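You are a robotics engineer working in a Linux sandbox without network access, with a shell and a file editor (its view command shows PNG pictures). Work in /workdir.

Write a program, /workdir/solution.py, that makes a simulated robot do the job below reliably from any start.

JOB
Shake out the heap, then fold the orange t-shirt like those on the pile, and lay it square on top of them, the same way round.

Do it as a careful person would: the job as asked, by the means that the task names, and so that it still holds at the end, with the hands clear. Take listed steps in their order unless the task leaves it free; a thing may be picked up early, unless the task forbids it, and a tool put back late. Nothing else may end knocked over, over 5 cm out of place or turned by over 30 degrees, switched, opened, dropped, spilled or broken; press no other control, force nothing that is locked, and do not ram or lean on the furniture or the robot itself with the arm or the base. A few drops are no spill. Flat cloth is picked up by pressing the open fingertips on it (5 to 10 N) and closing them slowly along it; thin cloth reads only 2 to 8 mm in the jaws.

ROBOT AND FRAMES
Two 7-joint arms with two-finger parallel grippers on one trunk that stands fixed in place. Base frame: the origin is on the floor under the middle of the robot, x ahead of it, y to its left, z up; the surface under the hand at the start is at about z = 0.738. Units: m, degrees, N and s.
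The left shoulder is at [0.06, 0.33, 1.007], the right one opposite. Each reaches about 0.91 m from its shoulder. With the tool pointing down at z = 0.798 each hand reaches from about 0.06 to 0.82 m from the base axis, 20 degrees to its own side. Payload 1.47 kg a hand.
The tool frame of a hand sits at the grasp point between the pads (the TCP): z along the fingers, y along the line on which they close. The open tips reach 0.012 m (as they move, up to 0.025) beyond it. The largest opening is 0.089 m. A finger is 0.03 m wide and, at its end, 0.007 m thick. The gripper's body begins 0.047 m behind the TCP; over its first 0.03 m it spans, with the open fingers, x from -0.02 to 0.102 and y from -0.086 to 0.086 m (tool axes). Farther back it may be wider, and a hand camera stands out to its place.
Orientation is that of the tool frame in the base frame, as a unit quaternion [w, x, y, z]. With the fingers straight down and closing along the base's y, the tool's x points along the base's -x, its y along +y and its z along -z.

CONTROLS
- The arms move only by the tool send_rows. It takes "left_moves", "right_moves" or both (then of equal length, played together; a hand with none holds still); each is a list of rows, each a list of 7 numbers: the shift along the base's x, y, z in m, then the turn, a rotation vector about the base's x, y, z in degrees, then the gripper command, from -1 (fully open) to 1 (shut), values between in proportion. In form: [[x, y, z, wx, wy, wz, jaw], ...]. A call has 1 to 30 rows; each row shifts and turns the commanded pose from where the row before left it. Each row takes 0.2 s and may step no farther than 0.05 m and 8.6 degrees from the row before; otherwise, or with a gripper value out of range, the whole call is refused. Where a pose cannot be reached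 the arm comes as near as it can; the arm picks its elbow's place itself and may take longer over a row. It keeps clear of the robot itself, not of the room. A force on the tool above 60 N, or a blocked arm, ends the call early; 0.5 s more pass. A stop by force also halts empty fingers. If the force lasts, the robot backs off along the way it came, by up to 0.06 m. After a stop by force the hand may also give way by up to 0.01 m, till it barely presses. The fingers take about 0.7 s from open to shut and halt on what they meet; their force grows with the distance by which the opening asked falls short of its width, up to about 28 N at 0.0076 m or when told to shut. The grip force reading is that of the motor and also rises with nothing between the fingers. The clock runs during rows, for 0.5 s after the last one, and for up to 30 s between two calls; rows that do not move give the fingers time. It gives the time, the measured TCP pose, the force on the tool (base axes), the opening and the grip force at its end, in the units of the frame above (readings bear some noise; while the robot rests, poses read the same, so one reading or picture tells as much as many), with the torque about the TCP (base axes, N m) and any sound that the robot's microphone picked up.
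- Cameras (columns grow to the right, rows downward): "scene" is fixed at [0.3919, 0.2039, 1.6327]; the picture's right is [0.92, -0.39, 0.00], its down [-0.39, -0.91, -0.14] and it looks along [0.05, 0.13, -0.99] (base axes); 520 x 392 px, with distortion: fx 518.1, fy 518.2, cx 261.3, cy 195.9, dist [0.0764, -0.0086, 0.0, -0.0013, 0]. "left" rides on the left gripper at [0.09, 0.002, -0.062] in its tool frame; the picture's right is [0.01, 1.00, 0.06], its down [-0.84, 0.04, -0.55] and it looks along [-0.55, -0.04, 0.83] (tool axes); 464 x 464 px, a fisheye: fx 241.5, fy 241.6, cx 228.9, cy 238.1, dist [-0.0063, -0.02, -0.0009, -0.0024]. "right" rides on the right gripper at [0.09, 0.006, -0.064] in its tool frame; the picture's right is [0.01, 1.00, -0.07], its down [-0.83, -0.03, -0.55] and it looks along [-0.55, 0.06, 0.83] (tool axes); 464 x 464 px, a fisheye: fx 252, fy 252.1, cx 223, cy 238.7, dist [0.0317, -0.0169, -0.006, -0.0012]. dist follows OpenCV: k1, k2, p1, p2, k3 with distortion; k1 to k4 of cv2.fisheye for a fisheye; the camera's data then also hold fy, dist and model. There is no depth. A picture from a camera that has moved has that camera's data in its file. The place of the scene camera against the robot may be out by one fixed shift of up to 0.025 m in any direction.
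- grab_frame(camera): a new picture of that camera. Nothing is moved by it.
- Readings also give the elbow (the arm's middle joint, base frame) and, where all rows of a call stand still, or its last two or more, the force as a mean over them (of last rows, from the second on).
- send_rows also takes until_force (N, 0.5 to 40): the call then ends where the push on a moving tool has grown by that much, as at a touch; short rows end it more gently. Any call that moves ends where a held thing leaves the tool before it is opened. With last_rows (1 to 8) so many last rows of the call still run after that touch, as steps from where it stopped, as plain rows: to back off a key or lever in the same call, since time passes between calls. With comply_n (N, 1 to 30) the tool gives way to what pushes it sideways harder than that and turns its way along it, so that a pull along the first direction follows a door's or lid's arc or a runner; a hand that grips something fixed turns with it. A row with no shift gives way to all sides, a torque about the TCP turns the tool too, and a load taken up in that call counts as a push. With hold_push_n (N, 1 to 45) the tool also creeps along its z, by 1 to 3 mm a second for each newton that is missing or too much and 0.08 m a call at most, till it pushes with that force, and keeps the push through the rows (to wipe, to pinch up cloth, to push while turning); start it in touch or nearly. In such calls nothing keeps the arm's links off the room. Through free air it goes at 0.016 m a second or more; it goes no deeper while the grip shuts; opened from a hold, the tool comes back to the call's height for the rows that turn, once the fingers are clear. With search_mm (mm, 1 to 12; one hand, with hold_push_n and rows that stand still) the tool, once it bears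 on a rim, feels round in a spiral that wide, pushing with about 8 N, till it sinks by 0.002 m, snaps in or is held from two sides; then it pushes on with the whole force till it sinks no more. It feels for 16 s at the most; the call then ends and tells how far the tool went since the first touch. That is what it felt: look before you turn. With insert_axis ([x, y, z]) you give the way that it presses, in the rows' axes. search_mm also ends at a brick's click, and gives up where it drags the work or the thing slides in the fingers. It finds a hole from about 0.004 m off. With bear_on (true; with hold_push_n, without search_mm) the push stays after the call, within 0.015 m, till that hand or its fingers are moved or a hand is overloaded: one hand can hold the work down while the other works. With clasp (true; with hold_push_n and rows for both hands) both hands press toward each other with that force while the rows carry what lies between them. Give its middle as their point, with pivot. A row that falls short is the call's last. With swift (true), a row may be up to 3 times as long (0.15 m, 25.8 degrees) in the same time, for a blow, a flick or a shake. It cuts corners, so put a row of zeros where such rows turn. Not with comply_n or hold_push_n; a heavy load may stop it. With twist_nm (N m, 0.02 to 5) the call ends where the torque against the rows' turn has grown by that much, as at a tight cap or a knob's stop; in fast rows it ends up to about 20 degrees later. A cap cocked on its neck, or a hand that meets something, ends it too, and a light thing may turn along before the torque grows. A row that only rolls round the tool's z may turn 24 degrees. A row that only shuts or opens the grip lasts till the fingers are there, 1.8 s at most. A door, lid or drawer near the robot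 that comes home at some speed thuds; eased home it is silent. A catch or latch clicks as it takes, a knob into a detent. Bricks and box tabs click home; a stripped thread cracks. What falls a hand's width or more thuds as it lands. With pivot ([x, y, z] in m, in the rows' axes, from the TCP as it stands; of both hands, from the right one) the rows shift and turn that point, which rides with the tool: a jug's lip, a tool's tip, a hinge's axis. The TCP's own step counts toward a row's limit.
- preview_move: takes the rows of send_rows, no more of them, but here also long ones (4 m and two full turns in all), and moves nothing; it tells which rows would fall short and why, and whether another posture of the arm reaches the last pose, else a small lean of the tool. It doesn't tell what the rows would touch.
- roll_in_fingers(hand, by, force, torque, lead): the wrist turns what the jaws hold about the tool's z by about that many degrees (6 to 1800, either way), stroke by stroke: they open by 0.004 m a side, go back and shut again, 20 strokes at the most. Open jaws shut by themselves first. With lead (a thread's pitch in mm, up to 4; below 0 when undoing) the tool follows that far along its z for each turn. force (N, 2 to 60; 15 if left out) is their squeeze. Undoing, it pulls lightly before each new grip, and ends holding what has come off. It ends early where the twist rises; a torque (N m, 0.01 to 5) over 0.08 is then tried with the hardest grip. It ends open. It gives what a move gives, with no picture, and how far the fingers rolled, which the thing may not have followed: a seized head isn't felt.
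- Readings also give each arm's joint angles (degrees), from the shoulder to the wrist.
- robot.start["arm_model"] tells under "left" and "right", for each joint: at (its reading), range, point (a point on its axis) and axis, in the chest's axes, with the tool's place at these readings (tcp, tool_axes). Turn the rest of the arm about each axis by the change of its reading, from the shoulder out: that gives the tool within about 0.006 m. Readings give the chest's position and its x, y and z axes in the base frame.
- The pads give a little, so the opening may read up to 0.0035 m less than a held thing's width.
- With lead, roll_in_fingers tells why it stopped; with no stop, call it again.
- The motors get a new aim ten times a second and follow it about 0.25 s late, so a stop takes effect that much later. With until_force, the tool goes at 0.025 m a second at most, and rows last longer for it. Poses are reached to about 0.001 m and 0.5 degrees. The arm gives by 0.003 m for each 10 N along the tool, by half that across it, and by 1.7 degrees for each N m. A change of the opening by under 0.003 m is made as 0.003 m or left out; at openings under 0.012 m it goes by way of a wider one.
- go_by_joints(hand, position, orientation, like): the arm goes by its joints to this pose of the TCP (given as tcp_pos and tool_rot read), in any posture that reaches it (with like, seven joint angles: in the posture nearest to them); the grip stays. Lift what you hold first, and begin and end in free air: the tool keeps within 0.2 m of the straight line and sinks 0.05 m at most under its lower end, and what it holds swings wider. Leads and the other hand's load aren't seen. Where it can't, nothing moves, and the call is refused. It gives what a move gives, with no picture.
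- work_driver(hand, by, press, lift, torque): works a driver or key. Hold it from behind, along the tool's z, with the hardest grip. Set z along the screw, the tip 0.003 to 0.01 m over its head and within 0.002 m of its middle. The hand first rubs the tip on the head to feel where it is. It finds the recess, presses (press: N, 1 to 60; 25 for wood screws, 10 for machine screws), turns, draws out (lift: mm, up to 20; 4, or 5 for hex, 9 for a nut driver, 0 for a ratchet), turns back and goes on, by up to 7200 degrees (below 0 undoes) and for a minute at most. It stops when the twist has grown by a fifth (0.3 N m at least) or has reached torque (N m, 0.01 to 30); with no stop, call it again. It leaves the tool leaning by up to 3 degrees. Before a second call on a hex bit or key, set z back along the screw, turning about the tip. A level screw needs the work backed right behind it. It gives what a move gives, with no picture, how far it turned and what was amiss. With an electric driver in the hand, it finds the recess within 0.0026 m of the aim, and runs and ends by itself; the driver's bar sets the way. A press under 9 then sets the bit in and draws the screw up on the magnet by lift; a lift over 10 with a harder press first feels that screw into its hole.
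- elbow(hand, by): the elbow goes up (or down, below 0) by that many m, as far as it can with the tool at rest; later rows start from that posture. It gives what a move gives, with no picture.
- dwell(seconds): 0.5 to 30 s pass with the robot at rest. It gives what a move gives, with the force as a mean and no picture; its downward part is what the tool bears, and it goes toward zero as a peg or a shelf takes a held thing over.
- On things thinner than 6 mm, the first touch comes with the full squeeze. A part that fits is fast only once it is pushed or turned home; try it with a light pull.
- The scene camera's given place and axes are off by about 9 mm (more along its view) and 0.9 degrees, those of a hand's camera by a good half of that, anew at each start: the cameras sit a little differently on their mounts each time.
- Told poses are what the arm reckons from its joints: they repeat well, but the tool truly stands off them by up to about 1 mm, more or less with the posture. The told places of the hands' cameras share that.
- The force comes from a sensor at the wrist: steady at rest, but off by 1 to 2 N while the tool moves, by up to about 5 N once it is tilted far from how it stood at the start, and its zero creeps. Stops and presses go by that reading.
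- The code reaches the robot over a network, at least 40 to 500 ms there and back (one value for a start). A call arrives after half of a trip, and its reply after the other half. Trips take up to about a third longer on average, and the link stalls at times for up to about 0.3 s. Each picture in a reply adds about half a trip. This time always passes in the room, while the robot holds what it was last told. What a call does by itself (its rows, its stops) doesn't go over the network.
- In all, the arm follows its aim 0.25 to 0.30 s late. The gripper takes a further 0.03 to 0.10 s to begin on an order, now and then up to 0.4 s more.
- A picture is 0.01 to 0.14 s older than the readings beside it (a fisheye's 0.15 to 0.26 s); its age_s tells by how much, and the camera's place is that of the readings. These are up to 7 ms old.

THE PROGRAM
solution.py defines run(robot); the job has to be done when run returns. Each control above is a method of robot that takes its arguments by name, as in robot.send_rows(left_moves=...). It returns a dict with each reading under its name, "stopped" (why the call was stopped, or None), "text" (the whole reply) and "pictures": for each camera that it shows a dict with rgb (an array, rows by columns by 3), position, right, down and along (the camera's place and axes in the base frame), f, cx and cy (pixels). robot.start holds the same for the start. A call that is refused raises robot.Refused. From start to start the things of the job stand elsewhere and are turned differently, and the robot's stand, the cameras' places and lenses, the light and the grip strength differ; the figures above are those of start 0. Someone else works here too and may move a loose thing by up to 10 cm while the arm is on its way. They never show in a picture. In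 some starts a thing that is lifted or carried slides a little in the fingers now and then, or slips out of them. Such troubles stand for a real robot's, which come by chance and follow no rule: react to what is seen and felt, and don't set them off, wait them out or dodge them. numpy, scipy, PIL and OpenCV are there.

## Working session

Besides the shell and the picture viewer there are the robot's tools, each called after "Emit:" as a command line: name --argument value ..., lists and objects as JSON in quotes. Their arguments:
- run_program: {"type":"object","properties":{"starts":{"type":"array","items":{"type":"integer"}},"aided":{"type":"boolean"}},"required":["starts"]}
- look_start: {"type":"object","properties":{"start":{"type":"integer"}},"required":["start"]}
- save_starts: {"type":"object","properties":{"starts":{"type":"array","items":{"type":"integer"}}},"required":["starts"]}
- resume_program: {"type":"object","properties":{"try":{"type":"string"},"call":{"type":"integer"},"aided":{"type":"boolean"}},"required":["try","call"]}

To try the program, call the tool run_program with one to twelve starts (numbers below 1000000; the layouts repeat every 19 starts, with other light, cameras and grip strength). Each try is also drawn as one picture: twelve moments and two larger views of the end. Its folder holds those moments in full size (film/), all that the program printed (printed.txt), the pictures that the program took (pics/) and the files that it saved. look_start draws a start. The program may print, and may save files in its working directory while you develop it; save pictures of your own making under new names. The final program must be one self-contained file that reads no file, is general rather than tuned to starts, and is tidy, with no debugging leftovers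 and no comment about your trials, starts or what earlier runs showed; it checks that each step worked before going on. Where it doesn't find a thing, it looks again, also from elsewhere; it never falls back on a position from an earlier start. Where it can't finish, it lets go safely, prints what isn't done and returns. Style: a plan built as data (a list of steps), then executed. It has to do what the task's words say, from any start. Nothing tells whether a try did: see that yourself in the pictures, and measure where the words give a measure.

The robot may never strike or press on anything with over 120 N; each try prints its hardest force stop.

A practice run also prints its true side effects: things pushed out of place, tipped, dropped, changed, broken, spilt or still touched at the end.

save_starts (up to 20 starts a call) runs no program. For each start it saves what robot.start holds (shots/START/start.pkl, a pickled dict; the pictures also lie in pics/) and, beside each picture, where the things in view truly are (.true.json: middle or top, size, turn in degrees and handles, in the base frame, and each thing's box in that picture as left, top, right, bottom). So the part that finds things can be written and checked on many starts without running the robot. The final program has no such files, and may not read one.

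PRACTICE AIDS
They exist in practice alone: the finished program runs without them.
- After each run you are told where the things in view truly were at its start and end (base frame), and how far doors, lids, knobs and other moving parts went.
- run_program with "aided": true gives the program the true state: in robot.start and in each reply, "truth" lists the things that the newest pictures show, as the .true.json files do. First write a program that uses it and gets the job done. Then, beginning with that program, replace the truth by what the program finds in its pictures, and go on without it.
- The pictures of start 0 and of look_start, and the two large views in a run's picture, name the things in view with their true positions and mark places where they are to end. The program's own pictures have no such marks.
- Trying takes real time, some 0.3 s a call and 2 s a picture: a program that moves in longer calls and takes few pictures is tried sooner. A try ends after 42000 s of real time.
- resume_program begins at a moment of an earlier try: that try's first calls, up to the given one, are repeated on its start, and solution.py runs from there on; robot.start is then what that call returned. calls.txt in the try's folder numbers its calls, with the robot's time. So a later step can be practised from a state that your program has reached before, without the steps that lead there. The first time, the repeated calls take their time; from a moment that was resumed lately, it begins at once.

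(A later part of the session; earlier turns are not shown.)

```bash
cd /workdir && cat dev/parts/a_geom.py
```

```text
"""Shake out a crumpled t-shirt, fold it like those on the pile and lay it on top of them."""
from collections import namedtuple
from contextlib import suppress

import cv2
import numpy as np
from scipy import ndimage as ndi
from scipy.optimize import least_squares
from scipy.spatial.transform import Rotation

HANDS = ("left", "right")
SHOULDER = {"left": np.array([0.06, 0.33, 1.007]), "right": np.array([0.06, -0.33, 1.007])}
WRIST_BACK, WRIST_SIDE = 0.247, 0.076   # from the TCP to the wrist, along and across the tool
LEAST_REACH, EASY_REACH, FULL_REACH = 0.16, 0.612, 0.638    # from the shoulder to the wrist
OPEN = 0.089
TIP = 0.0245                            # nearly shut fingertips, beyond the TCP


class Trouble(Exception):
    """A step did not give what it should."""


# ---------------------------------------------------------------- geometry

def norm(v):
    return np.linalg.norm(v, axis=-1)


def unit(v):
    v = np.asarray(v, float)
    return v / (norm(v)[..., None] + 1e-12)


def heading(v):
    v = np.asarray(v)
    return np.degrees(np.arctan2(v[..., 1], v[..., 0]))


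def toward(degrees):
    return np.stack([np.cos(np.radians(degrees)), np.sin(np.radians(degrees))], -1)


def wrap(degrees, period=360):
    return (degrees + period / 2) % period - period / 2


def turned(points, degrees):
    c, s = toward(degrees)
    return np.asarray(points) @ np.array([[c, s], [-s, c]])


def at(xy, z):
    return np.array([xy[0], xy[1], z], float)


def azimuth(hand, point):
    return float(heading(np.asarray(point)[:2] - SHOULDER[hand][:2]))


def finger_axis(tilt):
    """Where the fingers point when they lean from straight down by the vector tilt (degrees)."""
    lean = np.radians(norm(tilt))[..., None]
    return np.concatenate([unit(tilt) * np.sin(lean), -np.cos(lean)], -1)


def tool_turn(yaw, tilt):
    """The tool's orientation with its camera side toward yaw and its fingers leaning by tilt."""
    c, s = toward(yaw)
    upright = Rotation.from_matrix([[c, s, 0], [s, -c, 0], [0, 0, -1]])
    return Rotation.from_rotvec(np.radians([tilt[1], -tilt[0], 0])) * upright


def wrist_distance(hand, point, tilt):
    axis = finger_axis(np.asarray(tilt, float))
    flange = point - WRIST_BACK * axis - SHOULDER[hand]
    return norm(flange - WRIST_SIDE * unit(flange - axis * (flange * axis).sum(-1, keepdims=True)))


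def tool_pose(hand, stance):
    """Pose for a stance (x, y, z, yaw, tilt x, tilt y), leaning out or in as far as the reach needs."""
    point, outward = np.array(stance[:3]), azimuth(hand, stance)
    leans = np.arange(-40, 80, 0.5)
    tilts = stance[4:] + leans[:, None] * toward(outward)
    reach = wrist_distance(hand, point, tilts)
    best = np.argmin((reach - np.clip(reach, LEAST_REACH, EASY_REACH)) ** 2 + 4e-5 * np.abs(leans))
    point[:2] -= max(reach[best] - FULL_REACH, 0) * toward(outward)
    return point, tool_turn(outward + np.clip(stance[3] - outward, -160, 160), tilts[best])


def way(to=None, by=None, yaw=None, tilt=None, gap=None, rows=1):
    """A waypoint of one hand; whatever is left out stays as it is."""
    return dict(to=to, by=by, yaw=yaw, tilt=tilt, gap=gap, rows=rows)


# ---------------------------------------------------------------- arms

class Arms:
    """Turns waypoints into rows and keeps track of what each hand was told."""

    def __init__(self, robot):
        self.robot = robot
        self.reading = robot.start
        self.gap = {hand: OPEN for hand in HANDS}
        self.told, self.stance = {}, {}
        for hand in HANDS:
            self.adopt(hand)

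    def place(self, hand):
        return np.array(self.reading[hand + "_tcp_pos"])

    def turn(self, hand):
        return Rotation.from_quat(np.roll(self.reading[hand + "_tool_rot"], -1))

    def width(self, hand):
        return self.reading[hand + "_grip_width"]

    def adopt(self, hand):
        """Take the measured pose as the commanded one."""
        point, turn = self.place(hand), self.turn(hand)
        side, _, axis = turn.as_matrix().T
        tilt = unit(axis[:2]) * np.degrees(np.arccos(np.clip(-axis[2], -1, 1)))
        yaw = heading(Rotation.from_rotvec(np.radians([-tilt[1], tilt[0], 0])).apply(side))
        outward = azimuth(hand, point)
        self.told[hand] = point, turn
        self.stance[hand] = np.r_[point, outward + wrap(yaw - outward), tilt]

    def aim(self, hand, point):
        stance = self.stance[hand].copy()
        for key, part in (("to", slice(0, 3)), ("yaw", 3), ("tilt", slice(4, 6))):
            if point[key] is not None:
                stance[part] = point[key]
        if point["by"] is not None:
            stance[:3] += point["by"]
        return stance

    def rows_to(self, hand, goal, count):
        """Rows along the way to a stance; they also make up for how far the hand stands off its last one."""
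        start, shares = self.stance[hand], np.linspace(0, 1, count + 1)
        poses = [tool_pose(hand, start + share * (goal - start)) for share in shares]
        off, askew = self.told[hand][0] - poses[0][0], (self.told[hand][1] * poses[0][1].inv()).as_rotvec()
        poses = [(point + left * off, Rotation.from_rotvec(left * askew) * turn) for left, (point, turn) in zip(1 - shares, poses)]
        jaw = np.clip(1 - 2 * self.gap[hand] / OPEN, -1, 1)
        return np.array([[*(b[0] - a[0]), *np.degrees((b[1] * a[1].inv()).as_rotvec()), jaw]
                         for a, b in zip(poses, poses[1:])])

    def go(self, ways, **options):
        """Lead the hands through their waypoints together; tells why the move was stopped, if it was."""
        longest, widest = (0.147, 25.0) if options.get("swift") else (0.049, 8.4)
        rows = {hand: [] for hand in ways}
        for points in zip(*ways.values()):
            goals = {hand: self.aim(hand, point) for hand, point in zip(ways, points)}
            self.gap.update({hand: point["gap"] for hand, point in zip(ways, points) if point["gap"] is not None})
            count = max(point["rows"] for point in points)
            while True:
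                legs = {hand: self.rows_to(hand, goal, count) for hand, goal in goals.items()}
                excess = max(max(norm(leg[:, :3]).max() / longest, norm(leg[:, 3:6]).max() / widest)
                             for leg in legs.values())
                if excess <= 1 or count > 120:
                    break
                count = max(count + 1, int(0.9 * count * excess))
            for hand, goal in goals.items():
                rows[hand] += legs[hand].tolist()
                self.stance[hand], self.told[hand] = goal, tool_pose(hand, goal)
        for first in range(0, max(map(len, rows.values())), 30):
            moves = {hand + "_moves": rows[hand][first:first + 30] for hand in ways}
            self.reading = self.robot.send_rows(**moves, **options)
            stopped = self.reading["stopped"]
            if stopped:
                break
        for hand in ways:
            if stopped and self.width(hand) < 0.012:
                self.gap[hand] = 0
            if stopped or "out of reach" in self.reading["text"] or "hold_push_n" in options:
                self.adopt(hand)
            elif not options.get("swift") or np.abs(rows[hand][-1][:6]).max() < 1e-6:
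                self.told[hand] = self.place(hand), self.turn(hand)
        return stopped

    def straighten(self, hand, point):
        """Go to a waypoint by the joints, with the elbow up and the wrist in the middle of its range."""
        stance = self.aim(hand, point)
        place, turn = tool_pose(hand, stance)
        sign, outward = (1 if hand == "right" else -1), azimuth(hand, place)
        with suppress(self.robot.Refused):
            self.reading = self.robot.go_by_joints(
                hand=hand, position=place.tolist(), orientation=np.roll(turn.as_quat(), 1).tolist(),
                like=[sign * outward, 0, 0, 90, 0, 70, sign * (outward - float(stance[3]))])
            self.adopt(hand)
```

```bash
cd /workdir && cat dev/parts/c_survey.py
```

```text
# ---------------------------------------------------------------- looking round

OVERVIEW = np.array([0.42, 0.55, 1.28])
PARK = {"right": way((0.36, -0.4, 1.05), yaw=0, tilt=(0, 0)), "left": way(OVERVIEW, yaw=0, tilt=(10, 0))}
TABLE_GUESS, PILE_GUESS = 0.738, 0.04
PILE_GIVE = 0.003                       # how far a light touch dents the pile
# Looks at the pile: the hand's turn from the arm's heading, its offset to the right and ahead, and its height.
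PILE_LOOKS = [(0, 0, -0.06, 0.24), (0, 0.15, 0, 0.2), (0, -0.15, -0.12, 0.4), (125, 0, -0.02, 0.2),
              (125, -0.14, 0.12, 0.42), (-125, 0, -0.02, 0.2), (-125, 0.14, 0.08, 0.42)]


class Bench:
    """The robot at its table: what it has found out about both, and its ways of looking."""

    def __init__(self, robot):
        self.robot, self.arms = robot, Arms(robot)
        self.mount, self.table = np.zeros(6), TABLE_GUESS
        self.room = self.pile = self.pile_top = None

    def park(self):
        self.arms.go({hand: [PARK[hand]] for hand in HANDS}, swift=True)
        for hand in HANDS:
            if abs(self.arms.reading[hand + "_joint angles"][2]) > 40:
                self.arms.straighten(hand, PARK[hand])

    def feel(self, spot, above, below, force, gap=0.03, yaw=None):
        """The height of what lies at a spot, felt with the fingertips between two heights."""
        yaw = azimuth("left", spot) if yaw is None else yaw
        self.arms.go({"left": [way(at(spot, above + 0.16), yaw=yaw, tilt=(0, 0), gap=gap), way(at(spot, above + TIP))]})
        touched = self.arms.go({"left": [way(at(spot, below + TIP), rows=12)]}, until_force=force)
        height = self.arms.place("left")[2] - TIP
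        self.arms.go({"left": [way(at(spot, above + 0.16))]})
        if not touched:
            raise Trouble("the fingertips felt nothing")
        return height

    def shoot(self, point, yaw=0.0, tilt=(10, 0)):
        self.arms.go({"left": [way(point, yaw=yaw, tilt=tilt), way(rows=2)]}, swift=True)
        picture = self.robot.grab_frame(camera="left")["pictures"]["left"]
        return Shot(picture, self.arms.place("left"), self.arms.turn("left"), self.mount)

    def find_table(self):
        """See how far the table reaches and feel how high it is."""
        for hand, point in PARK.items():
            self.arms.straighten(hand, point)
        self.park()
        bare = Map(self.shoot(OVERVIEW), self.table).bare
        bare = patches(bare, 0)[0]
        self.room = -distance_field(hull(outline(bare)))
        spot = nearest(GRID[distance_field(bare) < -0.12], OVERVIEW[:2])
        self.table = self.feel(spot, TABLE_GUESS + 0.04, TABLE_GUESS - 0.04, 4)

    def spot_pile(self):
        for shift in ((0, -0.35, 0), (0, 0, 0), (-0.05, -0.5, -0.03), (0, 0.2, 0)):
            box = folded_shirt(Map(self.shoot(OVERVIEW + shift), self.table + PILE_GUESS))
            if box:
                return box
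        raise Trouble("the pile was not found")

    def shoot_pile(self, turn, right, ahead, height):
        yaw = azimuth("left", self.pile.origin) + turn
        return self.shoot(at(Frame(self.pile.origin, yaw).on_table((right, ahead)), self.pile_top + height), yaw, (0, 0))

    def find_pile(self):
        """Find the pile and feel its top; its print, seen from several sides, tells how the camera sits."""
        self.pile = self.spot_pile()
        self.pile_top = self.feel(self.pile.origin, self.table + 2 * PILE_GUESS, self.table - 0.005, 2) + PILE_GIVE
        note('FELT pile', self.pile_top - self.table)  #DEV
        if self.pile_top < self.table + PILE_GIVE + 0.005:
            raise Trouble("the pile is not where it was")
        views = [Map(self.shoot_pile(*look), self.pile_top) for look in PILE_LOOKS]
        mark = self.pile.on_table((0, -0.03))
        pattern = cv2.getRectSubPix(views[0].colour[..., 2].copy(), (55, 55), tuple(cells(mark)))
        found = [(view.shot, match(view, pattern, mark)) for view in views]
        sightings = [(shot, shot.pixels(at(spot, self.pile_top))[0]) for shot, spot in found if spot is not None]
        mount = camera_mount(sightings, at(mark, self.pile_top))
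        if mount is None:
            raise Trouble("the looks at the pile do not agree")
        self.mount = mount
        self.measure_pile()

    def measure_pile(self):
        """See from right above it how the pile stands now."""
        box = folded_shirt(Map(self.shoot_pile(*PILE_LOOKS[0]), self.pile_top - 0.008))
        if not box:
            self.pile = self.spot_pile()
            raise Trouble("the pile is not where it was")
        self.pile = box
        note('pile', self.pile.origin, self.pile.ahead, self.pile.size, self.pile_top, 'table', self.table)  #DEV

    def find_shirt(self):
        """The table from above and where on it the loose shirt lies, or None."""
        best = None
        for shift in ((0, 0, 0), (-0.1, 0.05, 0), (0.1, 0.1, -0.02), (0, -0.25, 0)):
            view = Map(self.shoot(OVERVIEW + shift), self.table + 0.005)
            if area(view.bare & self.pile.zone(-0.015)) > 0.003:
                note('PILE MOVED')  #DEV
                self.pile = self.spot_pile()
                self.measure_pile()
            foot, eye = self.pile.corners(0.012), view.shot.place
            top = eye[:2] + (foot - eye[:2]) * (eye[2] - self.table) / (eye[2] - self.pile_top - 0.05)
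            found = patches(view.cloth & ~hull(np.vstack([foot, top])), 0.012)
            if found:
                best = view, found[0]
                if view.seen[morphed(found[0], cv2.MORPH_DILATE, 0.006)].all():
                    break
        return best

    def look(self):
        found = self.find_shirt()
        if not found:
            raise Trouble("the shirt was not found")
        return found
```

```bash
cd /workdir && cat dev/parts/d_job.py
```

```text
# ---------------------------------------------------------------- handling the cloth

RIGHT_REACH, HIGH_REACH = 0.825, 0.86    # with the fingers leaning: on the table, and at the shoulder's height
ASIDE = {"left": (0, 0), "right": (0, -0.05)}   # above a grip, to keep the arms apart
HANG = 0.53                             # the shirt's length when it hangs by a corner
SEAM = np.array([0.14, -0.062])         # where a shoulder is held
ARMHOLE, CUFF, SLEEVE_TIP, HEM_CORNER = np.array([(0.145, -0.1), (0.215, -0.135), (0.24, -0.09), (0.152, -0.402)])
LENGTHWISE = toward(80)                 # the way that the shirt is drawn out on the table
CREASE = 0.084                          # from the shirt's middle to where a side is folded in
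BESIDE_NECK, BELOW_NECK = {"left": 0.055, "right": -0.055}, 0.06    # where the folded shirt is held
PATS = [(0, 0), (0, -0.065), (0.035, -0.075), (-0.035, -0.075), (0.035, -0.005), (-0.035, -0.005)]
PATIENCE = 3000                         # seconds after which the shirt is not shaken out again
# What two hands lay down, from the right hand: its outline, their span, their first and last lean, and the right one's next place.
DOUBLED = dict(shape=np.array([(0.02, -0.03), (-0.54, -0.03), (-0.45, 0.31), (-0.07, 0.31)]), span=0.52, slack=0.94,
               lean=dict(left=[(0, 0), (0, 0)], right=[(0, 0), (-10, 0)]), next=(-0.07, 0.12))
SPREAD = dict(shape=SEAM * [-1, 1] - np.vstack([(0, 0.02), CUT]), span=2 * SEAM[0], slack=0.975,
              lean=dict(left=[(35, 0), (0, 25)], right=[(0, 0), (-12, 11)]), next=(0, 0.01))


class Grip:
    """How a hand pinches cloth at a place: across a tip of it, or against its edge with the inner finger at rest.

    With scoop it leans inward, so that the outer finger runs on the table and takes the lowest layer too.
    """

    def __init__(self, hand, place, z, inward, across=False, bite=0.04, facing=None, least_lean=0, scoop=0):
        outward = azimuth(hand, place)
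        facing = outward if facing is None else facing
        wanted = facing + wrap(inward + (0 if across else 90) - facing, 180)
        leans = np.arange(least_lean, 46.0)
        for freedom, most in ((150, 15), (45, 30), (20, 40), (0, 45)):
            self.yaw = outward + np.clip(wrap(wanted - outward), *((0, min(freedom, 60)) if least_lean else (-freedom, freedom)))
            reached = wrist_distance(hand, at(place, z + TIP), leans[:, None] * toward(self.yaw)) < EASY_REACH + 0.004
            lean = leans[np.argmax(reached)] if reached.any() else 45
            if lean <= max(most, least_lean):
                break
        self.tilt, self.bite = lean * toward(self.yaw) + scoop * toward(inward), bite
        closing = toward(self.yaw + 90)
        self.place = np.asarray(place, float) - (0.01 * toward(inward) if across else 0)
        self.start = place - (0 if across else bite / 2 * (closing @ toward(inward)) * closing)


def in_right_reach(point):
    return norm(point - SHOULDER["right"][:2]) < RIGHT_REACH


def shortfalls(lie, mask, corner):
    """How far the cloth falls short of a corner of the cut, on the shirt's right and left."""
    points = lie.in_shirt(GRID[mask])
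    return np.array([norm(points - corner * [side, 1]).min() for side in (1, -1)])


class Job(Bench):
    """The steps of the job."""

    def __init__(self, robot):
        super().__init__(robot)
        self.shirt, self.puzzles, self.brought_over = None, 0, False

    def has_time(self):
        return self.arms.reading["time_s"] < PATIENCE

    def over(self, point, height):
        """The TCP's place with the fingertips that high over a place on the table."""
        return at(point, self.table + TIP + height)

    def pinch(self, grips, thickness=0.004, depth=-0.008):
        """Press the open fingertips on the cloth, which lies between two heights over the table, and draw them together."""
        arms = self.arms
        for hand, grip in grips.items():
            arms.go({hand: [way(self.over(grip.start + ASIDE[hand], thickness + 0.13), yaw=grip.yaw, tilt=grip.tilt, gap=grip.bite)]}, swift=True)
        arms.go({hand: [way(self.over(grip.start, thickness + 0.008))] for hand, grip in grips.items()})
        for hand in grips:
            arms.go({hand: [way(by=(0, 0, depth - thickness - 0.008), rows=4)]}, until_force=5)
        steps = int(np.ceil(max(grip.bite for grip in grips.values()) / 0.0081))
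        arms.go({hand: [way()] + [way(by=at(grip.place - grip.start, 0) / steps, gap=gap) for gap in np.linspace(grip.bite, 0, steps + 1)[1:]]
                 for hand, grip in grips.items()}, hold_push_n=6)
        if any(arms.reading[hand + "_finger_force"] < 15 for hand in grips):
            arms.go({hand: [way()] for hand in grips})
        if not all(map(self.holds, grips)):
            raise Trouble("the fingers closed on nothing")

    def let_go(self):
        """Lay down whatever the hands still hold, open them and raise them."""
        if any(self.holds(hand) and self.arms.place(hand)[2] > self.table + 0.15 for hand in HANDS):
            spots = self.berth(DOUBLED).on_table([(-0.36, 0.08), (-0.08, 0.08)])
            ways = {hand: [way(by=(0, 0, 0.12)), way(self.over(spot + (0.05, 0), 0.42), yaw=azimuth(hand, spot), tilt=(0, 0)),
                           way(self.over(spot, 0.05))] for hand, spot in zip(HANDS, spots)}
            if not self.holds("right"):
                ways["right"][1:] = PARK["right"], way()
            elif self.holds("left"):
                ways["right"] = [way(by=(0, 0, 0.12), gap=0.05), PARK["right"], way()]
            self.arms.go(ways)
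        self.arms.go({hand: [way(by=(0, 0, 0.005), gap=0.05, rows=2), way(by=(0, 0, 0.1))] for hand in HANDS})
        self.park()

    def holds(self, hand):
        return self.arms.gap[hand] == 0 and self.arms.width(hand) > 0.0006

    def berth(self, layout):
        """Where the right hand ends, and which way the cloth trails, for it to lie on the table and off the pile."""
        off_pile, edge = distance_field(self.pile.zone(0)), resampled(layout["shape"], 0.02)

        trail_start = 0, edge[:, 1].max() + 0.05

        def cost(frame):
            points = frame.on_table(edge)
            grip, start = norm(frame.on_table([layout["next"], trail_start]) - SHOULDER["right"][:2])
            faults = [0.015 - sample(self.room, points).min(), 0.025 - sample(off_pile, points).min(),
                      grip + 0.02 - RIGHT_REACH, start - HIGH_REACH, 0.004 * (azimuth("right", frame.origin) - 68.5)]
            return np.maximum(faults, 0).sum() + 1e-4 * abs(frame.ahead) + 0.02 * abs(frame.origin[1] - 0.25)

        return min((Frame((x, y), ahead) for x in np.arange(0.31, 0.42, 0.01) for y in np.arange(0.24, 0.46, 0.01)
                    for ahead in range(-25, 1, 5)), key=cost)

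    def carry(self, ways, **options):
        stopped = self.arms.go(ways, **options)
        if any(self.arms.gap[hand] == 0 and not self.holds(hand) for hand in ways):
            raise Trouble("the cloth slipped from the fingers")
        if stopped and "until_force" not in options:
            raise Trouble("an arm was stopped on its way")

    def draw_out(self, place, inward, to_left=False, **heights):
        """Lift the shirt by a tip, shake it, and lay it out lengthwise with one end in the right hand's reach."""
        grip = Grip("left", place, self.table, inward, across=True)
        near = self.berth(DOUBLED).on_table((-0.05, 0.03 if to_left else 0.1))
        start, end = near + np.outer((-0.06, 0.46) if to_left else (0.57, 0), LENGTHWISE)
        self.pinch({"left": grip}, **heights)
        top = self.over(start, HANG)
        shake = [way(top - (0, 0, 0.09)), way(top + (0, 0, 0.02))] * 2
        self.carry({"left": [way(by=(0, 0, 0.28)), way(top, yaw=wrap(grip.yaw + 60 - inward) + 20, tilt=(0, 0)), *shake, way(rows=2),
                             way(self.over(end + 0.1 * (start - end), 0.05), rows=9), way(self.over(end, 0.02), rows=2),
                             way(gap=0.05), way(by=(0, 0, 0.12))]}, swift=True)
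        self.park()

    def shake_open(self, grips, layout):
        """Lift the shirt with both hands, draw it taut, shake it, and trail it flat onto the table."""
        arms, berth, hang = self.arms, self.berth(layout), layout["shape"][:, 1].max()
        between = grips["left"].place - grips["right"].place
        turn, span = wrap(berth.ahead + 90 - heading(between)), min(norm(between), layout["span"]) - 0.01
        travel = np.arange(0.2, hang + 0.08, 0.005)
        far = travel[norm(berth.on_table(np.c_[0 * travel, travel]) - SHOULDER["right"][:2]) < HIGH_REACH].max(initial=0.2)
        note('berth', berth.origin, berth.ahead, 'far', far, 'span', span, 'turn', turn)  #DEV

        def both(stations):
            """Ways through stations: (how far ahead, how high, share of the first lean, share of the last)."""
            return {hand: [way(self.over(berth.on_table((-span * (hand == "left"), ahead)), height), yaw=grip.yaw + turn,
                               tilt=turned(grip.tilt, turn) + turned(np.dot(shares, layout["lean"][hand]), berth.ahead - 90))
                           for ahead, height, *shares in stations] for hand, grip in grips.items()}

        self.pinch(grips)
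        self.carry({hand: [way(by=(0, -0.04, 0.25))] + ways for hand, ways in both([(0.1, hang + 0.04, 0, 0)] * 2).items()}, swift=True)
        apart = at(toward(berth.ahead + 90), 0) * (1.18 * layout["span"] - span) / 2
        self.carry({"left": [way(by=apart, rows=10)], "right": [way(by=-apart, rows=10)]}, until_force=3.5)
        span = layout["slack"] * norm(arms.place("left") - arms.place("right"))
        note('span', span)  #DEV
        arms.go(both([(0.1, hang + up, 0, 0) for up in (0.13, 0.03, 0.13, 0.05, 0.055)]), swift=True)
        if layout is DOUBLED:
            release = [way(by=(0, 0, 0.005), gap=0.05, rows=2), way(by=(0, 0, 0.09))]
        else:
            release = self.slide_off(berth.ahead + 180)
        trail = both([(far, hang + 0.055, 1, 0), (far - 0.02, hang - 0.02, 1, 0), (0.11, 0.105, 0.2, 0.8), (0.04, 0.045, 0, 1), (0, 0.018, 0, 1)])
        self.carry({hand: ways + release for hand, ways in trail.items()})
        self.park()

    def two_grips(self, right, left, **how):
        """Grips of both hands at (place, inward) each, or None if the arms cannot take them together."""
        line, left_arm = heading(left[0] - right[0]), Frame(SHOULDER["left"][:2], azimuth("left", left[0]))
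        lean = np.clip(300 * (0.21 - left_arm.own(right[0])[0]), 0, 40)
        grips = {"left": Grip("left", left[0], self.table, left[1], facing=line, **how),
                 "right": Grip("right", right[0], self.table, right[1], facing=azimuth("right", right[0]) + lean, least_lean=lean, **how)}
        wrist = right[0] - WRIST_BACK * finger_axis(grips["right"].tilt)[:2]
        apart = norm(left[0] - right[0]) > 0.18 and left_arm.ahead > 12 and left_arm.own(wrist)[0] > 0.15
        note('two_grips', left_arm.own(right[0])[0], left_arm.own(wrist)[0], in_right_reach(right[0]), line)  #DEV
        return grips if apart and in_right_reach(right[0]) and 25 < line < 160 else None

    def free_edge(self, mask):
        """The part of the cloth's edge that lies on the table and clear of the pile."""
        edge = outline(mask)
        edge = edge[(sample(self.room, edge) > 0.005) & (sample(distance_field(self.pile.zone(0)), edge) > 0.025)]
        if not len(edge):
            raise Trouble("no edge of the shirt lies free")
        return edge

    def known_move(self, lie, mask, done, inset, nearly_flat):
        """What brings a recognised lie nearer to flat on its front, where one certain sleeve points to the right."""
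        edge, side = self.free_edge(mask), lie.face
        hem = np.abs(lie.beyond(np.array([(0.15, -0.4), (-0.15, -0.4)])))
        creased = 1 if hem[0] > hem[1] else -1
        if hem.min() < 0.1 and lie.offset < 0.09 and in_right_reach(lie.on_table(CUFF * [creased, 1])):
            side = creased      # doubled along a diagonal, it may hide its print
        seams, repeats = SEAM * [(side, 1), (-side, 1)], 3 if nearly_flat else 1
        if (nearly_flat or lie.beyond(seams).max() < -0.03) and done[-repeats:] != ["shoulders"] * repeats:
            grips = self.two_grips(*[(seam, lie.frame().ahead + 180) for seam in lie.on_table(seams)])
            if grips:
                return "shoulders", self.shake_open, (grips, SPREAD)
        ends = lie.on_table(np.array([(0.255, -0.102), (-0.17, -0.42), (0.21, -0.075)]) * [side, 1])
        cuff, corner, upper_arm = (corner_grip(mask, nearest(edge, end), inset) for end in ends)
        if norm(nearest(edge, ends[1]) - ends[1]) > 0.06 or lie.beyond(np.array([-0.15 * side, -0.4])) > 0.1:
            return "to right", self.draw_out, upper_arm
        grips = self.two_grips(cuff, corner, across=True)
        if grips and done[-2:] != ["corners"] * 2:
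            return "corners", self.shake_open, (grips, DOUBLED)
        if done[-1:] != ["to right"]:
            return "to right", self.draw_out, upper_arm
        return "to left", self.draw_out, (*corner, True)

    def blind_move(self, mask, done, inset):
        """What opens a lie that is not recognised: the end that hangs lowest is always a corner."""
        edge = self.free_edge(mask)
        if not done or done[-1] == "lost":
            return "to right", self.draw_out, corner_grip(mask, farthest(edge, middle(mask)), inset)
        if done[-1] not in ("to left", "to right"):
            free = tips(edge, middle(mask) - (0.1, 0))
            choice = (0, 0, 1, 0, 2)[self.puzzles % 5] % len(free)
            self.puzzles += 1
            tip = corner_grip(mask, free[np.argsort(-free[:, 0])][choice], inset)
            return ("to right", self.draw_out, tip) if choice else ("to left", self.draw_out, (*tip, True))
        right = edge[np.argmin(edge @ LENGTHWISE)]
        left = farthest(edge, right)
        right = farthest(edge, left)
        note('length', norm(left - right))  #DEV
        grips = self.two_grips(corner_grip(mask, right, inset), corner_grip(mask, left, inset), across=True)
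        if grips and norm(left - right) > 0.45:
            return "corners", self.shake_open, (grips, DOUBLED)
        tip = right if done[-1] == "to left" else left
        if done[-3:] == ["to right"] * 3 and len(done) % 2:
            tip = edge[np.argmax(np.abs((edge - middle(mask)) @ turned(left - right, 90)))]
        return "to right", self.draw_out, corner_grip(mask, tip, inset)

    def next_move(self, view, mask, done):
        """What the shirt still needs to lie flat on its front with the collar toward the robot, or None."""
        lie, inset = Lie.seen(view, mask), 0.018 + 0.01 * (done.count("lost") % 3)
        note('STATE area', area(mask) / CUT_AREA, 'fit', lie and (lie.error, lie.values, lie.face), bool(lie))  #DEV
        if not lie:
            return self.blind_move(mask, done, inset)
< truncated lines 238-243 >
...) < 0.02
        if lie.face < 0 and smooth and collar_open and abs(wrap(frame.ahead - 170)) < 28:
            waist = middle(mask & (frame.own(GRID)[..., 1] < -0.28))
            self.shirt = Frame(frame.on_table((neck[0], 0)), heading(frame.on_table(neck) - waist))
            if sleeves.max() < 0.023:
                return None
            if [name for name in done if name != "lost"][-3:] != ["sleeve"] * 3:
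                return "sleeve", self.free_sleeve, (lie, mask, 1 if sleeves[0] > sleeves[1] else -1)
        lifts = [name for name in done if name not in ("sleeve", "lost")]
        return self.known_move(lie, mask, lifts, inset, area(mask) > (0.86 if collar_open else 0.96) * CUT_AREA)

    def spread(self):
        """Shake the shirt out until it lies flat on its front with the collar toward the robot."""
        done = []
        while self.has_time() and len(done) < 50:
            view, mask = self.look()
            self.robot.show('look')  #DEV
            needed = self.next_move(view, mask, done)
            if not needed:
                return
            name, move, details = needed
            note('ACT', dict(shoulders='C', corners='B', sleeve='S').get(name, name[3].upper()))  #DEV
            done.append(name)
            try:
                move(*details)
            except Trouble as trouble:
                note('TROUBLE', trouble)  #DEV
                print(f"Letting go to look again, as {trouble}.")
                self.let_go()
                done.append("lost")
        raise Trouble("the shirt would not lie flat")

    def stroke(self, start, end, z, force=2, gap=0.014):
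        """Press the fingertips, side by side, on cloth at about height z and draw it along."""
        grip = Grip("left", start, z, heading(end - start), across=gap > 0.02)
        self.arms.go({"left": [way(at(start, z + 0.15), yaw=grip.yaw, tilt=grip.tilt, gap=gap)]}, swift=True)
        self.arms.go({"left": [way(at(start, z + TIP + 0.014))]})
        self.arms.go({"left": [way(by=(0, 0, -0.035), rows=7)]}, until_force=force)
        self.arms.go({"left": [way(by=at(end - start, 0), rows=4)]}, hold_push_n=force)
        self.arms.go({"left": [way(by=(0, 0, 0.09))]})

    def free_sleeve(self, lie, mask, side):
        """Lift a sleeve by its upper edge, so that a tip that is tucked under springs out, and lay it outward."""
        mirror = np.array([side, 1])
        points = lie.in_shirt(GRID[mask]) * mirror
        top, length = CUT[4], 0.06
        droop = min(heading(points[(np.abs(norm(points - top) - length) < 0.005) & (points[:, 0] > top[0])] - top).max(initial=-90), -30)
        place, target = (top + length * toward(angle) + 0.022 * toward(angle - 90) for angle in (droop, -24))
        inward, proper, onward = heading(toward(np.array([droop - 90, -114, 25])) * mirror @ lie.matrix)
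        place, target = lie.on_table(np.array([place, target]) * mirror)
        note('free_sleeve', side, droop)  #DEV
        grip = Grip("left", place, self.table, inward, bite=0.032)
        self.pinch({"left": grip})
        out, yaw = toward(self.shirt.ahead - 90 * side), grip.yaw + wrap(proper - inward)
        self.carry({"left": [way(self.over(target - 0.01 * out, 0.06), yaw=yaw, tilt=grip.tilt + 20 * out), way(),
                             way(self.over(target, 0.012), tilt=grip.tilt, rows=3), way(gap=0.028, rows=2), way(by=(0, 0, 0.09))]})

    def side_of_shirt(self, side):
        """Look at the shirt: its points, with the given side counted to the right."""
        return self.shirt.own(GRID[self.look()[1]]) * [side, 1]

    def slide_off(self, onward, length=0.035):
        """Open the fingers and stroke the edge that they held flat."""
        step = at(toward(onward), 0)
        return [way(by=0.006 * step, gap=0.028, rows=2), way(by=length * step + (0, 0, 0.004), rows=2), way(by=(0, 0, 0.09))]

    def turn_over(self, place, inward, target, onward, rest, bite=0.035, thickness=0.004, scoop=4, lean=0):
        """Pinch an edge and carry it over in an arch, to end that high above the table and point onward."""
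        turn = wrap(onward - inward)
        grip = Grip("left", place, self.table, inward, bite=bite, facing=azimuth("left", place) - turn / 2, scoop=scoop)
        self.pinch({"left": grip}, thickness)
        ways = []
        for share, height in ((0.15, 0.5), (0.42, 1), (0.7, 0.75), (1, 0)):
            tilt = share * lean * toward(onward + 180)
            point = at(place + share * (target - place), self.table + rest + height * 0.35 * norm(target - place))
            ways.append(way(point - TIP * finger_axis(tilt), yaw=grip.yaw + (0.3 + 0.7 * share) * turn, tilt=tilt, rows=2))
        self.carry({"left": ways})
        self.carry({"left": self.slide_off(onward)})

    def fold_corner(self, side):
        """Carry a corner of the hem to just beyond the middle."""
        points = self.side_of_shirt(side)
        corner = points[(points[:, 0] > 0.11) & (points[:, 1] < -0.3)]
        if corner[:, 0].max(initial=0) < 0.135:
            raise Trouble("the hem's corner does not lie open")
        along = corner[:, 1].min() + 0.05
        place = np.array([points[np.abs(points[:, 1] - along) < 0.006, 0].max() - 0.025, along])
        target = np.array([0.013, points[np.abs(points[:, 0]) < 0.02, 1].min(initial=-0.3) + 0.053])
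        note('fold_corner', side, place, target)  #DEV
        self.turn_over(self.shirt.on_table(place * [side, 1]), self.shirt.ahead + 90 * side,
                       self.shirt.on_table(target * [side, 1]), self.shirt.ahead + 80 * side, 0.024, lean=30)
        points = self.side_of_shirt(side)
        note('CHECK corner', points[points[:, 1] < along, 0].max(initial=0))  #DEV
        if points[points[:, 1] < along, 0].max(initial=0) > 0.11:
            raise Trouble("the hem's corner did not stay folded in")

    def fold_sleeve(self, side):
        """Carry a sleeve across the back."""
        points, mirror = self.side_of_shirt(side), np.array([side, 1])
        sleeve = points[(points[:, 0] > 0.165) & (points[:, 1] > -0.28)]
        if len(sleeve) * CELL ** 2 < 0.001:
            raise Trouble("the sleeve does not lie open")
        end = sleeve[norm(sleeve) > np.percentile(norm(sleeve), 99) - 0.03].mean(0)
        axis, proper = unit(end - ARMHOLE), unit(CUFF - ARMHOLE)
        reach = ((sleeve - end) @ axis)[np.abs((sleeve - end) @ turned(axis, 90)) < 0.008].max(initial=0)
        place, via = end + (reach - 0.025) * axis, CUFF - 0.025 * proper
        target = np.array([2 * CREASE - via[0], via[1]])
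        note('fold_sleeve', side, place, heading(axis), target)  #DEV
        inward, onward = heading(np.array([-axis, proper * [-1, 1]]) * mirror) + self.shirt.ahead - 90
        self.turn_over(self.shirt.on_table(place * mirror), inward, self.shirt.on_table(target * mirror),
                       onward, 0.022 - 0.004 * side, bite=0.04)
        note('CHECK sleeve', self.side_of_shirt(side)[:, 0].max())  #DEV
        if self.side_of_shirt(side)[:, 0].max() > 0.125:
            raise Trouble("the side did not stay folded in")

    def fold_hem(self):
        """Carry the hem, with both its corners, over onto the shoulders."""
        points = self.side_of_shirt(1)
        self.robot.show('strip')  #DEV
        spine = points[np.abs(points[:, 0]) < 0.02, 1]
        if np.ptp(np.r_[spine, -0.2]) < 0.37:
            raise Trouble("the shirt does not lie at its full length")
        place = points[points[:, 1] < spine.min() + 0.05, 0].mean(), spine.min() + 0.05
        target = points[points[:, 1] > spine.max() - 0.12, 0].mean(), spine.max() - 0.068
        note('fold_hem', place, target)  #DEV
        self.turn_over(self.shirt.on_table(place), self.shirt.ahead, self.shirt.on_table(target), self.shirt.ahead, 0.035,
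                       bite=0.062, thickness=0.012, scoop=8, lean=30)
        self.park()
        self.folded_packet()

    def folded_packet(self):
        """The folded shirt on the table and its neck, if it is folded like those on the pile."""
        mask = self.look()[1]
        packet = Box(mask, self.shirt.ahead, 3)
        note('CHECK packet', packet.origin, packet.ahead, packet.size, area(mask) / packet.size.prod(), packet.overhang(outline(mask)))  #DEV
        square = area(mask) > 0.955 * packet.size.prod() and packet.overhang(outline(mask)) < 0.015
        if not square or np.abs(packet.size - (0.003, 0.008) - self.pile.size).max() > 0.017:
            raise Trouble("the folded shirt is not of the pile's size and shape")
        neck = find_neck(packet, mask, 0.004)
        if neck is None or abs(neck[0]) > 0.016:
            raise Trouble("the collar does not lie open in the middle")
        return packet, neck

    def bring_near(self):
        """Slide the folded shirt to the right until the right hand reaches its collar end with ease."""
        for _ in range(3):
            packet = self.folded_packet()[0]
            short = norm(packet.on_table((-0.05, 0.05)) - SHOULDER["right"][:2]) + 0.02 - RIGHT_REACH
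            note('bring_near', short)  #DEV
            if short < 0.01:
                return
            self.stroke(packet.origin - (0, 0.03), packet.origin - (0, 0.055 + short), self.table + 0.015, force=4, gap=OPEN)
        raise Trouble("the folded shirt lies out of the right hand's reach")

    def shoulder_grips(self, packet, centre):
        """Grips of both hands at the collar end of the folded shirt, leaning apart, with the fingertips beside the neck."""
        away = wrap(packet.ahead - 180)
        grips = {hand: Grip(hand, packet.on_table(centre + (side, 0)), self.table, away, bite=BELOW_NECK + 0.025,
                            facing=away + 90, least_lean=32 * (hand == "right"), scoop=6) for hand, side in BESIDE_NECK.items()}
        grips["left"].tilt += 12 * toward(away - 90)
        for grip in grips.values():
            grip.start, grip.place = np.array([grip.start, grip.place]) - TIP * finger_axis(grip.tilt)[:2]
        return grips

    def lay_on_pile(self):
        """Take the folded shirt by its collar end with both hands and turn it over onto the pile."""
        packet, neck = self.folded_packet()
        self.robot.show('packet')  #DEV
        held = neck - (0, BELOW_NECK)
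        hang, turn = held[1] + packet.size[1] / 2, wrap(self.pile.ahead - packet.ahead - 180)
        grips = self.shoulder_grips(packet, held)
        if not in_right_reach(grips["right"].place):
            raise Trouble("the folded shirt lies out of reach")
        self.pinch(grips, 0.02)
        self.robot.grab_frame(camera="left")  #DEV
        self.check_layers(0.0044)
        lift = [(packet, held - (0, back * hang), self.table + up * hang, 0) for back, up in ((0.15, 0.5), (0.55, 0.95), (0.9, 1.4))]
        lay = [(self.pile, held * (-1, 1) - (0, 0.014 + back * hang), self.pile_top + up * hang, turn)
               for back, up in ((1.05, 1.2), (1.05, 1.2), (1.0, 1.0), (0.6, 0.8), (0.2, 0.35), (-0.03, 0.11))]
        self.take_along(grips, lift)
        self.check_layers(0.0036)
        self.brought_over = True
        self.take_along(grips, lay[:2])
        self.robot.grab_frame(camera="right"); self.robot.show('carried')  #DEV
        self.take_along(grips, lay[2:])
        self.robot.grab_frame(camera="right"); self.robot.show('laid')  #DEV
        self.carry({hand: self.slide_off(self.pile.ahead, 0.07) for hand in grips})
        self.park()
        self.view_stack()  #DEV

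    def check_layers(self, least):
        if min(map(self.arms.width, HANDS)) < least:
            raise Trouble("a hand does not hold all the layers")

    def take_along(self, grips, stations):
        """Lead the fingertips, a little apart, through stations: (frame, place in it, height, turn since the pinch)."""
        ways = {hand: [] for hand in grips}
        for frame, place, z, turn in stations:
            for hand, grip in grips.items():
                side = 1.13 * BESIDE_NECK[hand] * (-1 if frame is self.pile else 1)
                tips = at(frame.on_table(place + (side, 0)), z)
                tilt = turned(grip.tilt, turn) * (0.5 if frame is self.pile and hand == "right" else 1)
                axis = tool_pose(hand, np.r_[tips + (0, 0, TIP), grip.yaw + turn, tilt])[1].apply([0, 0, 1])
                ways[hand].append(way(tips - TIP * axis, yaw=grip.yaw + turn, tilt=tilt, rows=2))
        self.carry(ways)

    def view_stack(self):
        """The pile with the shirt on it, from above: its edge, and how far the print on top lies aside and ahead."""
        shot = self.shoot_pile(0, 0, -0.09, 0.34)
        found = patches(Map(shot, self.pile_top + 0.018).cloth, 0.01)
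        mark = self.pile.own(GRID[Map(shot, self.pile_top + 0.022).white & self.pile.zone(0.02)])
        if not found or len(mark) < 0.5 * len(self.pile.mark):
            raise Trouble("the shirt's front does not lie on top")
        edge = outline(max(found, key=lambda patch: area(patch & self.pile.zone(0))))
        own = self.pile.own(edge); self.robot.show('final')  #DEV
        note('CHECK final', own.max(0) - self.pile.size / 2, -own.min(0) - self.pile.size / 2, len(mark) * 0.04, mark.mean(0))  #DEV
        return edge, mark[:, 0].mean(), np.percentile(mark[:, 1], 98) - np.percentile(self.pile.mark[:, 1], 98)

    def pat_down(self):
        """Press the shirt gently onto the pile."""
        self.view_stack()
        for spot in self.pile.on_table(PATS):
            self.feel(spot, self.pile_top + 0.025, self.pile_top - 0.03, 10, 0.065, wrap(self.pile.ahead, 180))

    def smooth_collar(self):
        """Stroke the shoulders toward the collar until the print lies where the pile's does."""
        for strokes in range(3):
            edge, _, ahead = self.view_stack()
            note('smooth', ahead)  #DEV
            if (strokes and ahead > -0.003) or self.pile.own(edge)[:, 1].max() > self.pile.size[1] / 2 + 0.009:
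                return
            for side in (1, -1):
                self.stroke(*self.pile.on_table([(0.052 * side, 0.055), (0.058 * side, 0.067)]), self.pile_top + 0.016)

    def check_stack(self):
        edge, aside, ahead = self.view_stack()
        self.shoot(at(self.pile.origin - 0.28 * toward(-100), self.pile_top + 0.06), -100, 60 * toward(-100))  #DEV
        self.park()
        if self.pile.overhang(edge) > 0.017 or self.pile.own(edge)[:, 1].min() < -self.pile.size[1] / 2 - 0.011:
            raise Trouble("the shirt stands out over the pile")
        if abs(aside) > 0.018 or not -0.012 < ahead < 0.022:
            raise Trouble("the shirt's front does not lie in the middle on top")

    def clear_pile(self):
        """Take the shirt off the pile again, if it was brought there and no part of it lies free on the table."""
        if self.brought_over and not self.find_shirt():
            self.draw_out(self.pile.origin, 80, thickness=self.pile_top - self.table + 0.06, depth=self.pile_top - self.table)
        self.brought_over = False
```

```bash
cd /workdir && cat dev/parts/e_plan.py; ls runs/024_start110; sed -n 80,115p runs/024_start110/log.txt | cut -c1-420
```

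```text
# ---------------------------------------------------------------- the plan

# Each step checks its own result. One that has used up its tries sends the job back to the step named in "back".
Step = namedtuple("Step", "name action details tries back")
AFRESH = "have the shirt on the table"
PLAN = [
    Step("find the table", Job.find_table, (), 3, None),
    Step("find the pile", Job.find_pile, (), 3, None),
    Step(AFRESH, Job.clear_pile, (), 3, None),
    Step("shake the shirt out flat", Job.spread, (), 2, None),
    Step("fold in one corner of the hem", Job.fold_corner, (1,), 3, AFRESH),
    Step("fold in one side and its sleeve", Job.fold_sleeve, (1,), 3, AFRESH),
    Step("fold in the other corner of the hem", Job.fold_corner, (-1,), 3, AFRESH),
    Step("fold in the other side and its sleeve", Job.fold_sleeve, (-1,), 3, AFRESH),
    Step("fold the hem up to the shoulders", Job.fold_hem, (), 3, AFRESH),
    Step("bring it within reach of both hands", Job.bring_near, (), 1, AFRESH),
    Step("look at the pile again", Job.measure_pile, (), 3, None),
    Step("lay the shirt on the pile", Job.lay_on_pile, (), 1, AFRESH),
    Step("pat it down", Job.pat_down, (), 2, AFRESH),
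    Step("smooth its collar", Job.smooth_collar, (), 2, AFRESH),
    Step("see that it lies neatly on the pile", Job.check_stack, (), 1, AFRESH),
]
ROUNDS = 8


def carry_out(job, step):
    """Try a step; tells whether it has worked."""
    for _ in range(step.tries):
        try:
            step.action(job, *step.details)
            return True
        except (Trouble, job.robot.Refused) as trouble:
            note('TROUBLE', step.name, ':', trouble)  #DEV
            print(f"Could not {step.name}, as {trouble}.")
            with suppress(job.robot.Refused):
                job.let_go()
    return False


def run(robot):
    job, index, rounds = Job(robot), 0, 1
    job, index = (robot.job, 2) if robot.job else (job, 0); robot.job = job  #DEV
    while index < len(PLAN):
        step = PLAN[index]
        robot.limit = robot.limits[step.action != Job.spread]  #DEV
        if carry_out(job, step):
            index += 1
        elif step.back and rounds < ROUNDS and job.has_time():
            index, rounds = [earlier.name for earlier in PLAN].index(step.back), rounds + 1
        else:
            print("Not done: " + "; ".join(left.name for left in PLAN[index:]))
            return
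    print("The shirt lies folded on the pile.")
calls.txt
film
film.png
log.txt
p005_find_table_l.pkl
p010_find_pile_l.pkl
p015_find_pile_l.pkl
p017_find_pile_l.pkl
p019_find_pile_l.pkl
p021_find_pile_l.pkl
p023_find_pile_l.pkl
p025_find_pile_l.pkl
p027_find_pile_l.pkl
p029_find_pile_l.pkl
p031_spread_l.pkl
p039_spread_l.pkl
p047_spread_l.pkl
p060_spread_l.pkl
p075_spread_l.pkl
p083_spread_l.pkl
p096_spread_l.pkl
p098_look_l.pkl
p108_look_l.pkl
p119_spread_l.pkl
p121_look_l.pkl
p129_look_l.pkl
p143_spread_l.pkl
p157_spread_l.pkl
p170_spread_l.pkl
p184_spread_l.pkl
p198_spread_l.pkl
p212_spread_l.pkl
p227_spread_l.pkl
p241_spread_l.pkl
p255_spread_l.pkl
p270_spread_l.pkl
p284_spread_l.pkl
p298_spread_l.pkl
p305_spread_l.pkl
p307_look_l.pkl
p316_look_l.pkl
p329_spread_l.pkl
p343_spread_l.pkl
p351_spread_l.pkl
p364_spread_l.pkl
p377_spread_l.pkl
p386_spread_l.pkl
p394_spread_l.pkl
p407_spread_l.pkl
p416_spread_l.pkl
p430_spread_l.pkl
p443_spread_l.pkl
p450_spread_l.pkl
p452_look_l.pkl
p461_look_l.pkl
p475_spread_l.pkl
p489_spread_l.pkl
p504_spread_l.pkl
p518_spread_l.pkl
pics
printed.txt
solution.py
   TRUTH look open 0.63 own [[0.452, 0.826, 0.756], [0.567, 0.552, 0.752], [0.326, 0.333, 0.751], [0.685, 0.638, 0.758]] neck [0.567, 0.406, 0.752] top 0.774 size None
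STATE area 0.6969 fit (0.007280420946123096, array([ 0.4433,  0.5581,  3.8442,  5.3615,  0.0583,  0.007 , -0.0028,  0.0006]), 1) True
SHORT [0.2019 0.0105] [0.007  0.0076]
NECK [ 0.003  -0.0002] 0.001
two_grips 0.0991 0.1863 True 43.759
ACT C
berth [0.34 0.42] -25.0 far 0.38 span 0.2422 turn 21.241
[61] spread/shake_open/pinch real 5 t=113.8  l:[0.6514, 0.5318, 0.9134] F[0.1, 0.3, 2.8] w0.0405 q[-39, 36, 28, 80, -18, 68, 31]
[62] spread/shake_open/pinch real 2 t=115.9  r:[0.4713, 0.3146, 0.9092] F[-0.5, 0.0, 0.4] w0.04 q[71, 44, -19, 79, 28, 28, -21]
[63] spread/shake_open/pinch real 9 t=117.9  l:[0.6499, 0.5313, 0.7871] F[-0.1, -0.3, 0.5] w0.0405 q[-38, 45, 26, 87, -22, 53, 34] r:[0.4714, 0.3639, 0.7898] F[-0.1, 0.2, -0.1] w0.04 q[69, 64, -15, 62, 28, 23, -17]
[64] spread/shake_open/pinch real 14 t=119.4 stopped in row 4 (left hand): the force on the tool changed by as much as was asked; the c l:[0.6502, 0.5321, 0.7764] F[-0.5, -0.2, 1.4] w0.0405 q[-38, 46, 25, 87, -23, 52, 34]
[65] spread/shake_open/pinch real 18 t=120.9 stopped in row 4 (right hand): the force on the tool changed by as much as was asked; the  r:[0.4709, 0.3641, 0.7802] F[-0.1, 0.6, 0.9] w0.04 q[69, 66, -15, 61, 28, 22, -17]
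[66] spread/shake_open/pinch real 27 t=122.8  l:[0.6392, 0.546, 0.7767] F[0.9, -1.6, 5.6] w0.0029 q[-40, 44, 25, 89, -22, 51, 33] r:[0.4583, 0.3757, 0.7804] F[1.5, -1.3, 5.5] w0.0029 q[70, 67, -16, 60, 27, 23, -14]
[67] spread/shake_open/carry real 35 t=125.4  l:[0.5312, 0.5986, 1.1513] F[-0.2, -0.4, -0.2] w0.0029 q[-48, 19, 26, 63, -9, 99, 36] r:[0.4283, 0.3768, 1.1478] F[-0.2, 0.2, -0.4] w0.0029 q[66, 36, -9, 60, 27, 38, -36]
[68] spread/shake_open/carry real 26 t=127.2 stopped in row 6 (left hand): the force on the tool changed by as much as was asked; the c l:[0.5389, 0.6123, 1.1518] F[-1.1, -3.0, 0.3] w0.0029 q[-48, 21, 25, 61, -9, 98, 36] r:[0.4225, 0.3635, 1.1504] F[1.1, 2.7, -0.5] w0.0029 q[66, 35, -10, 58, 25, 45, -33]
span 0.2678
[69] spread/shake_open real 25 t=129.1  l:[0.543, 0.6205, 1.1723] F[-1.2, -1.2, -0.3] w0.0029 q[-46, 19, 22, 61, -8, 96, 35] r:[0.4304, 0.3757, 1.1729] F[-0.1, 2.6, 1.3] w0.0029 q[63, 37, -6, 56, 24, 40, -33]
[70] spread/shake_open/carry real 76 t=136.1  l:[0.4151, 0.6812, 0.8859] F[-0.1, -0.9, -0.1] w0.0279 q[-102, 13, 51, 125, 21, 43, -6] r:[0.3024, 0.4364, 0.8864] F[-0.3, 0.0, -0.1] w0.0275 q[92, 54, -26, 74, 29, 14, -23]
[71] spread/shake_open/park real 2 t=138.5  l:[0.42, 0.5489, 1.2811] F[-0.8, -0.5, 0.7] w0.0279 q[-96, -8, 52, 70, 14, 107, -39] r:[0.3596, -0.4004, 1.0501] F[-0.4, 0.1, 0.0] w0.0275 q[52, -53, -42, 131, -32, 92, 22]
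[72] spread/shake_open/park/straighten real 1 t=140.8  l:[0.4196, 0.5504, 1.2796] F[-0.5, -0.3, 0.1] w0.0279 q[-28, -5, -7, 71, 5, 105, -33]
[73] spread/shake_open/park/straighten real 1 t=142.1  r:[0.36, -0.3999, 1.05] F[-0.2, 0.1, 0.0] w0.0275 q[29, -41, -30, 133, -19, 84, 7]
[74] spread/look/find_shirt/shoot real 1 t=143.3  l:[0.4207, 0.5499, 1.2798] F[-0.3, 0.0, 0.5] w0.0279 q[-28, -5, -7, 71, 5, 105, -32]
[75] spread/look/find_shirt/shoot real 1
   TRUTH look open 0.9 own [[0.783, 0.539, 0.751], [0.661, 0.278, 0.752], [0.398, 0.307, 0.757], [0.535, 0.716, 0.757]] neck [0.355, 0.545, 0.753] top 0.785 size None
STATE area 1.0057 fit (0.005206428763175801, array([ 0.5363,  0.4741,  1.1717,  2.4946,  0.2137, -0.0051,  0.0141,  0.005 ]), -1) True
SHORT [0.0086 0.0195] [0.011  0.0403]
NECK [-0.007  -0.0026] 0.0011
ACT S
free_sleeve -1 -43.4896
[76] spread/free_sleeve/pinch real 2 t=146.0  l:[0.363, 0.3562, 0.9093] F[-0.5, -0.4, 0.0] w0.0319 q[-5, -29, 0, 154, 0, 55, -75]
[77] spread/free_sleeve/pinch real 9 t=148.1  l:[0.3621, 0.3569, 0.7873] F[-0.4, -0.4, 0.1] w0.0319 q[-4, -10, -1, 163, 0, 27, -75]
[78] spread/free_sleeve/pinch real 15 t=149.5 stopped in row 4 (left hand): the force on the tool changed by as much as was asked; the c l:[0.3623, 0.3569, 0.7772] F[-0.7, 0.1, 2.1] w0.0319 q[-4, -7, -1, 162, 0, 25, -75]
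[79] spread/free_sleeve/pinch real 21 t=151.1  l:[0.3768, 0.3619, 0.7769] F[-2.1, -0.6, 4.6] w0.0029 q[-4, -4, -2, 160, 0, 25, -76]
[80] spread/free_sleeve/pinch real 12 t=152.0  l:[0.3768, 0.362, 0.7769] F[-2.2, -0.8, 5.7] w0.0029 q[-4, -4, -2, 160, 0, 25, -76]
[81] spread/free_sleeve/carry real 42 t=155.6  l:[0.3632, 0.3542, 0.8743] F[-0.4, -0.4, 0.0] w0.0275 q[-3, -26, -1, 158, -1, 47, -93]
[82] spread/look/find_shirt/shoot real 1 t=157.5  l:[0.4198, 0.55, 1.2793] F[-0.2, -0.7, 0.5] w0.0275 q[-27, -5, -7, 71, 5, 105, -32]
```

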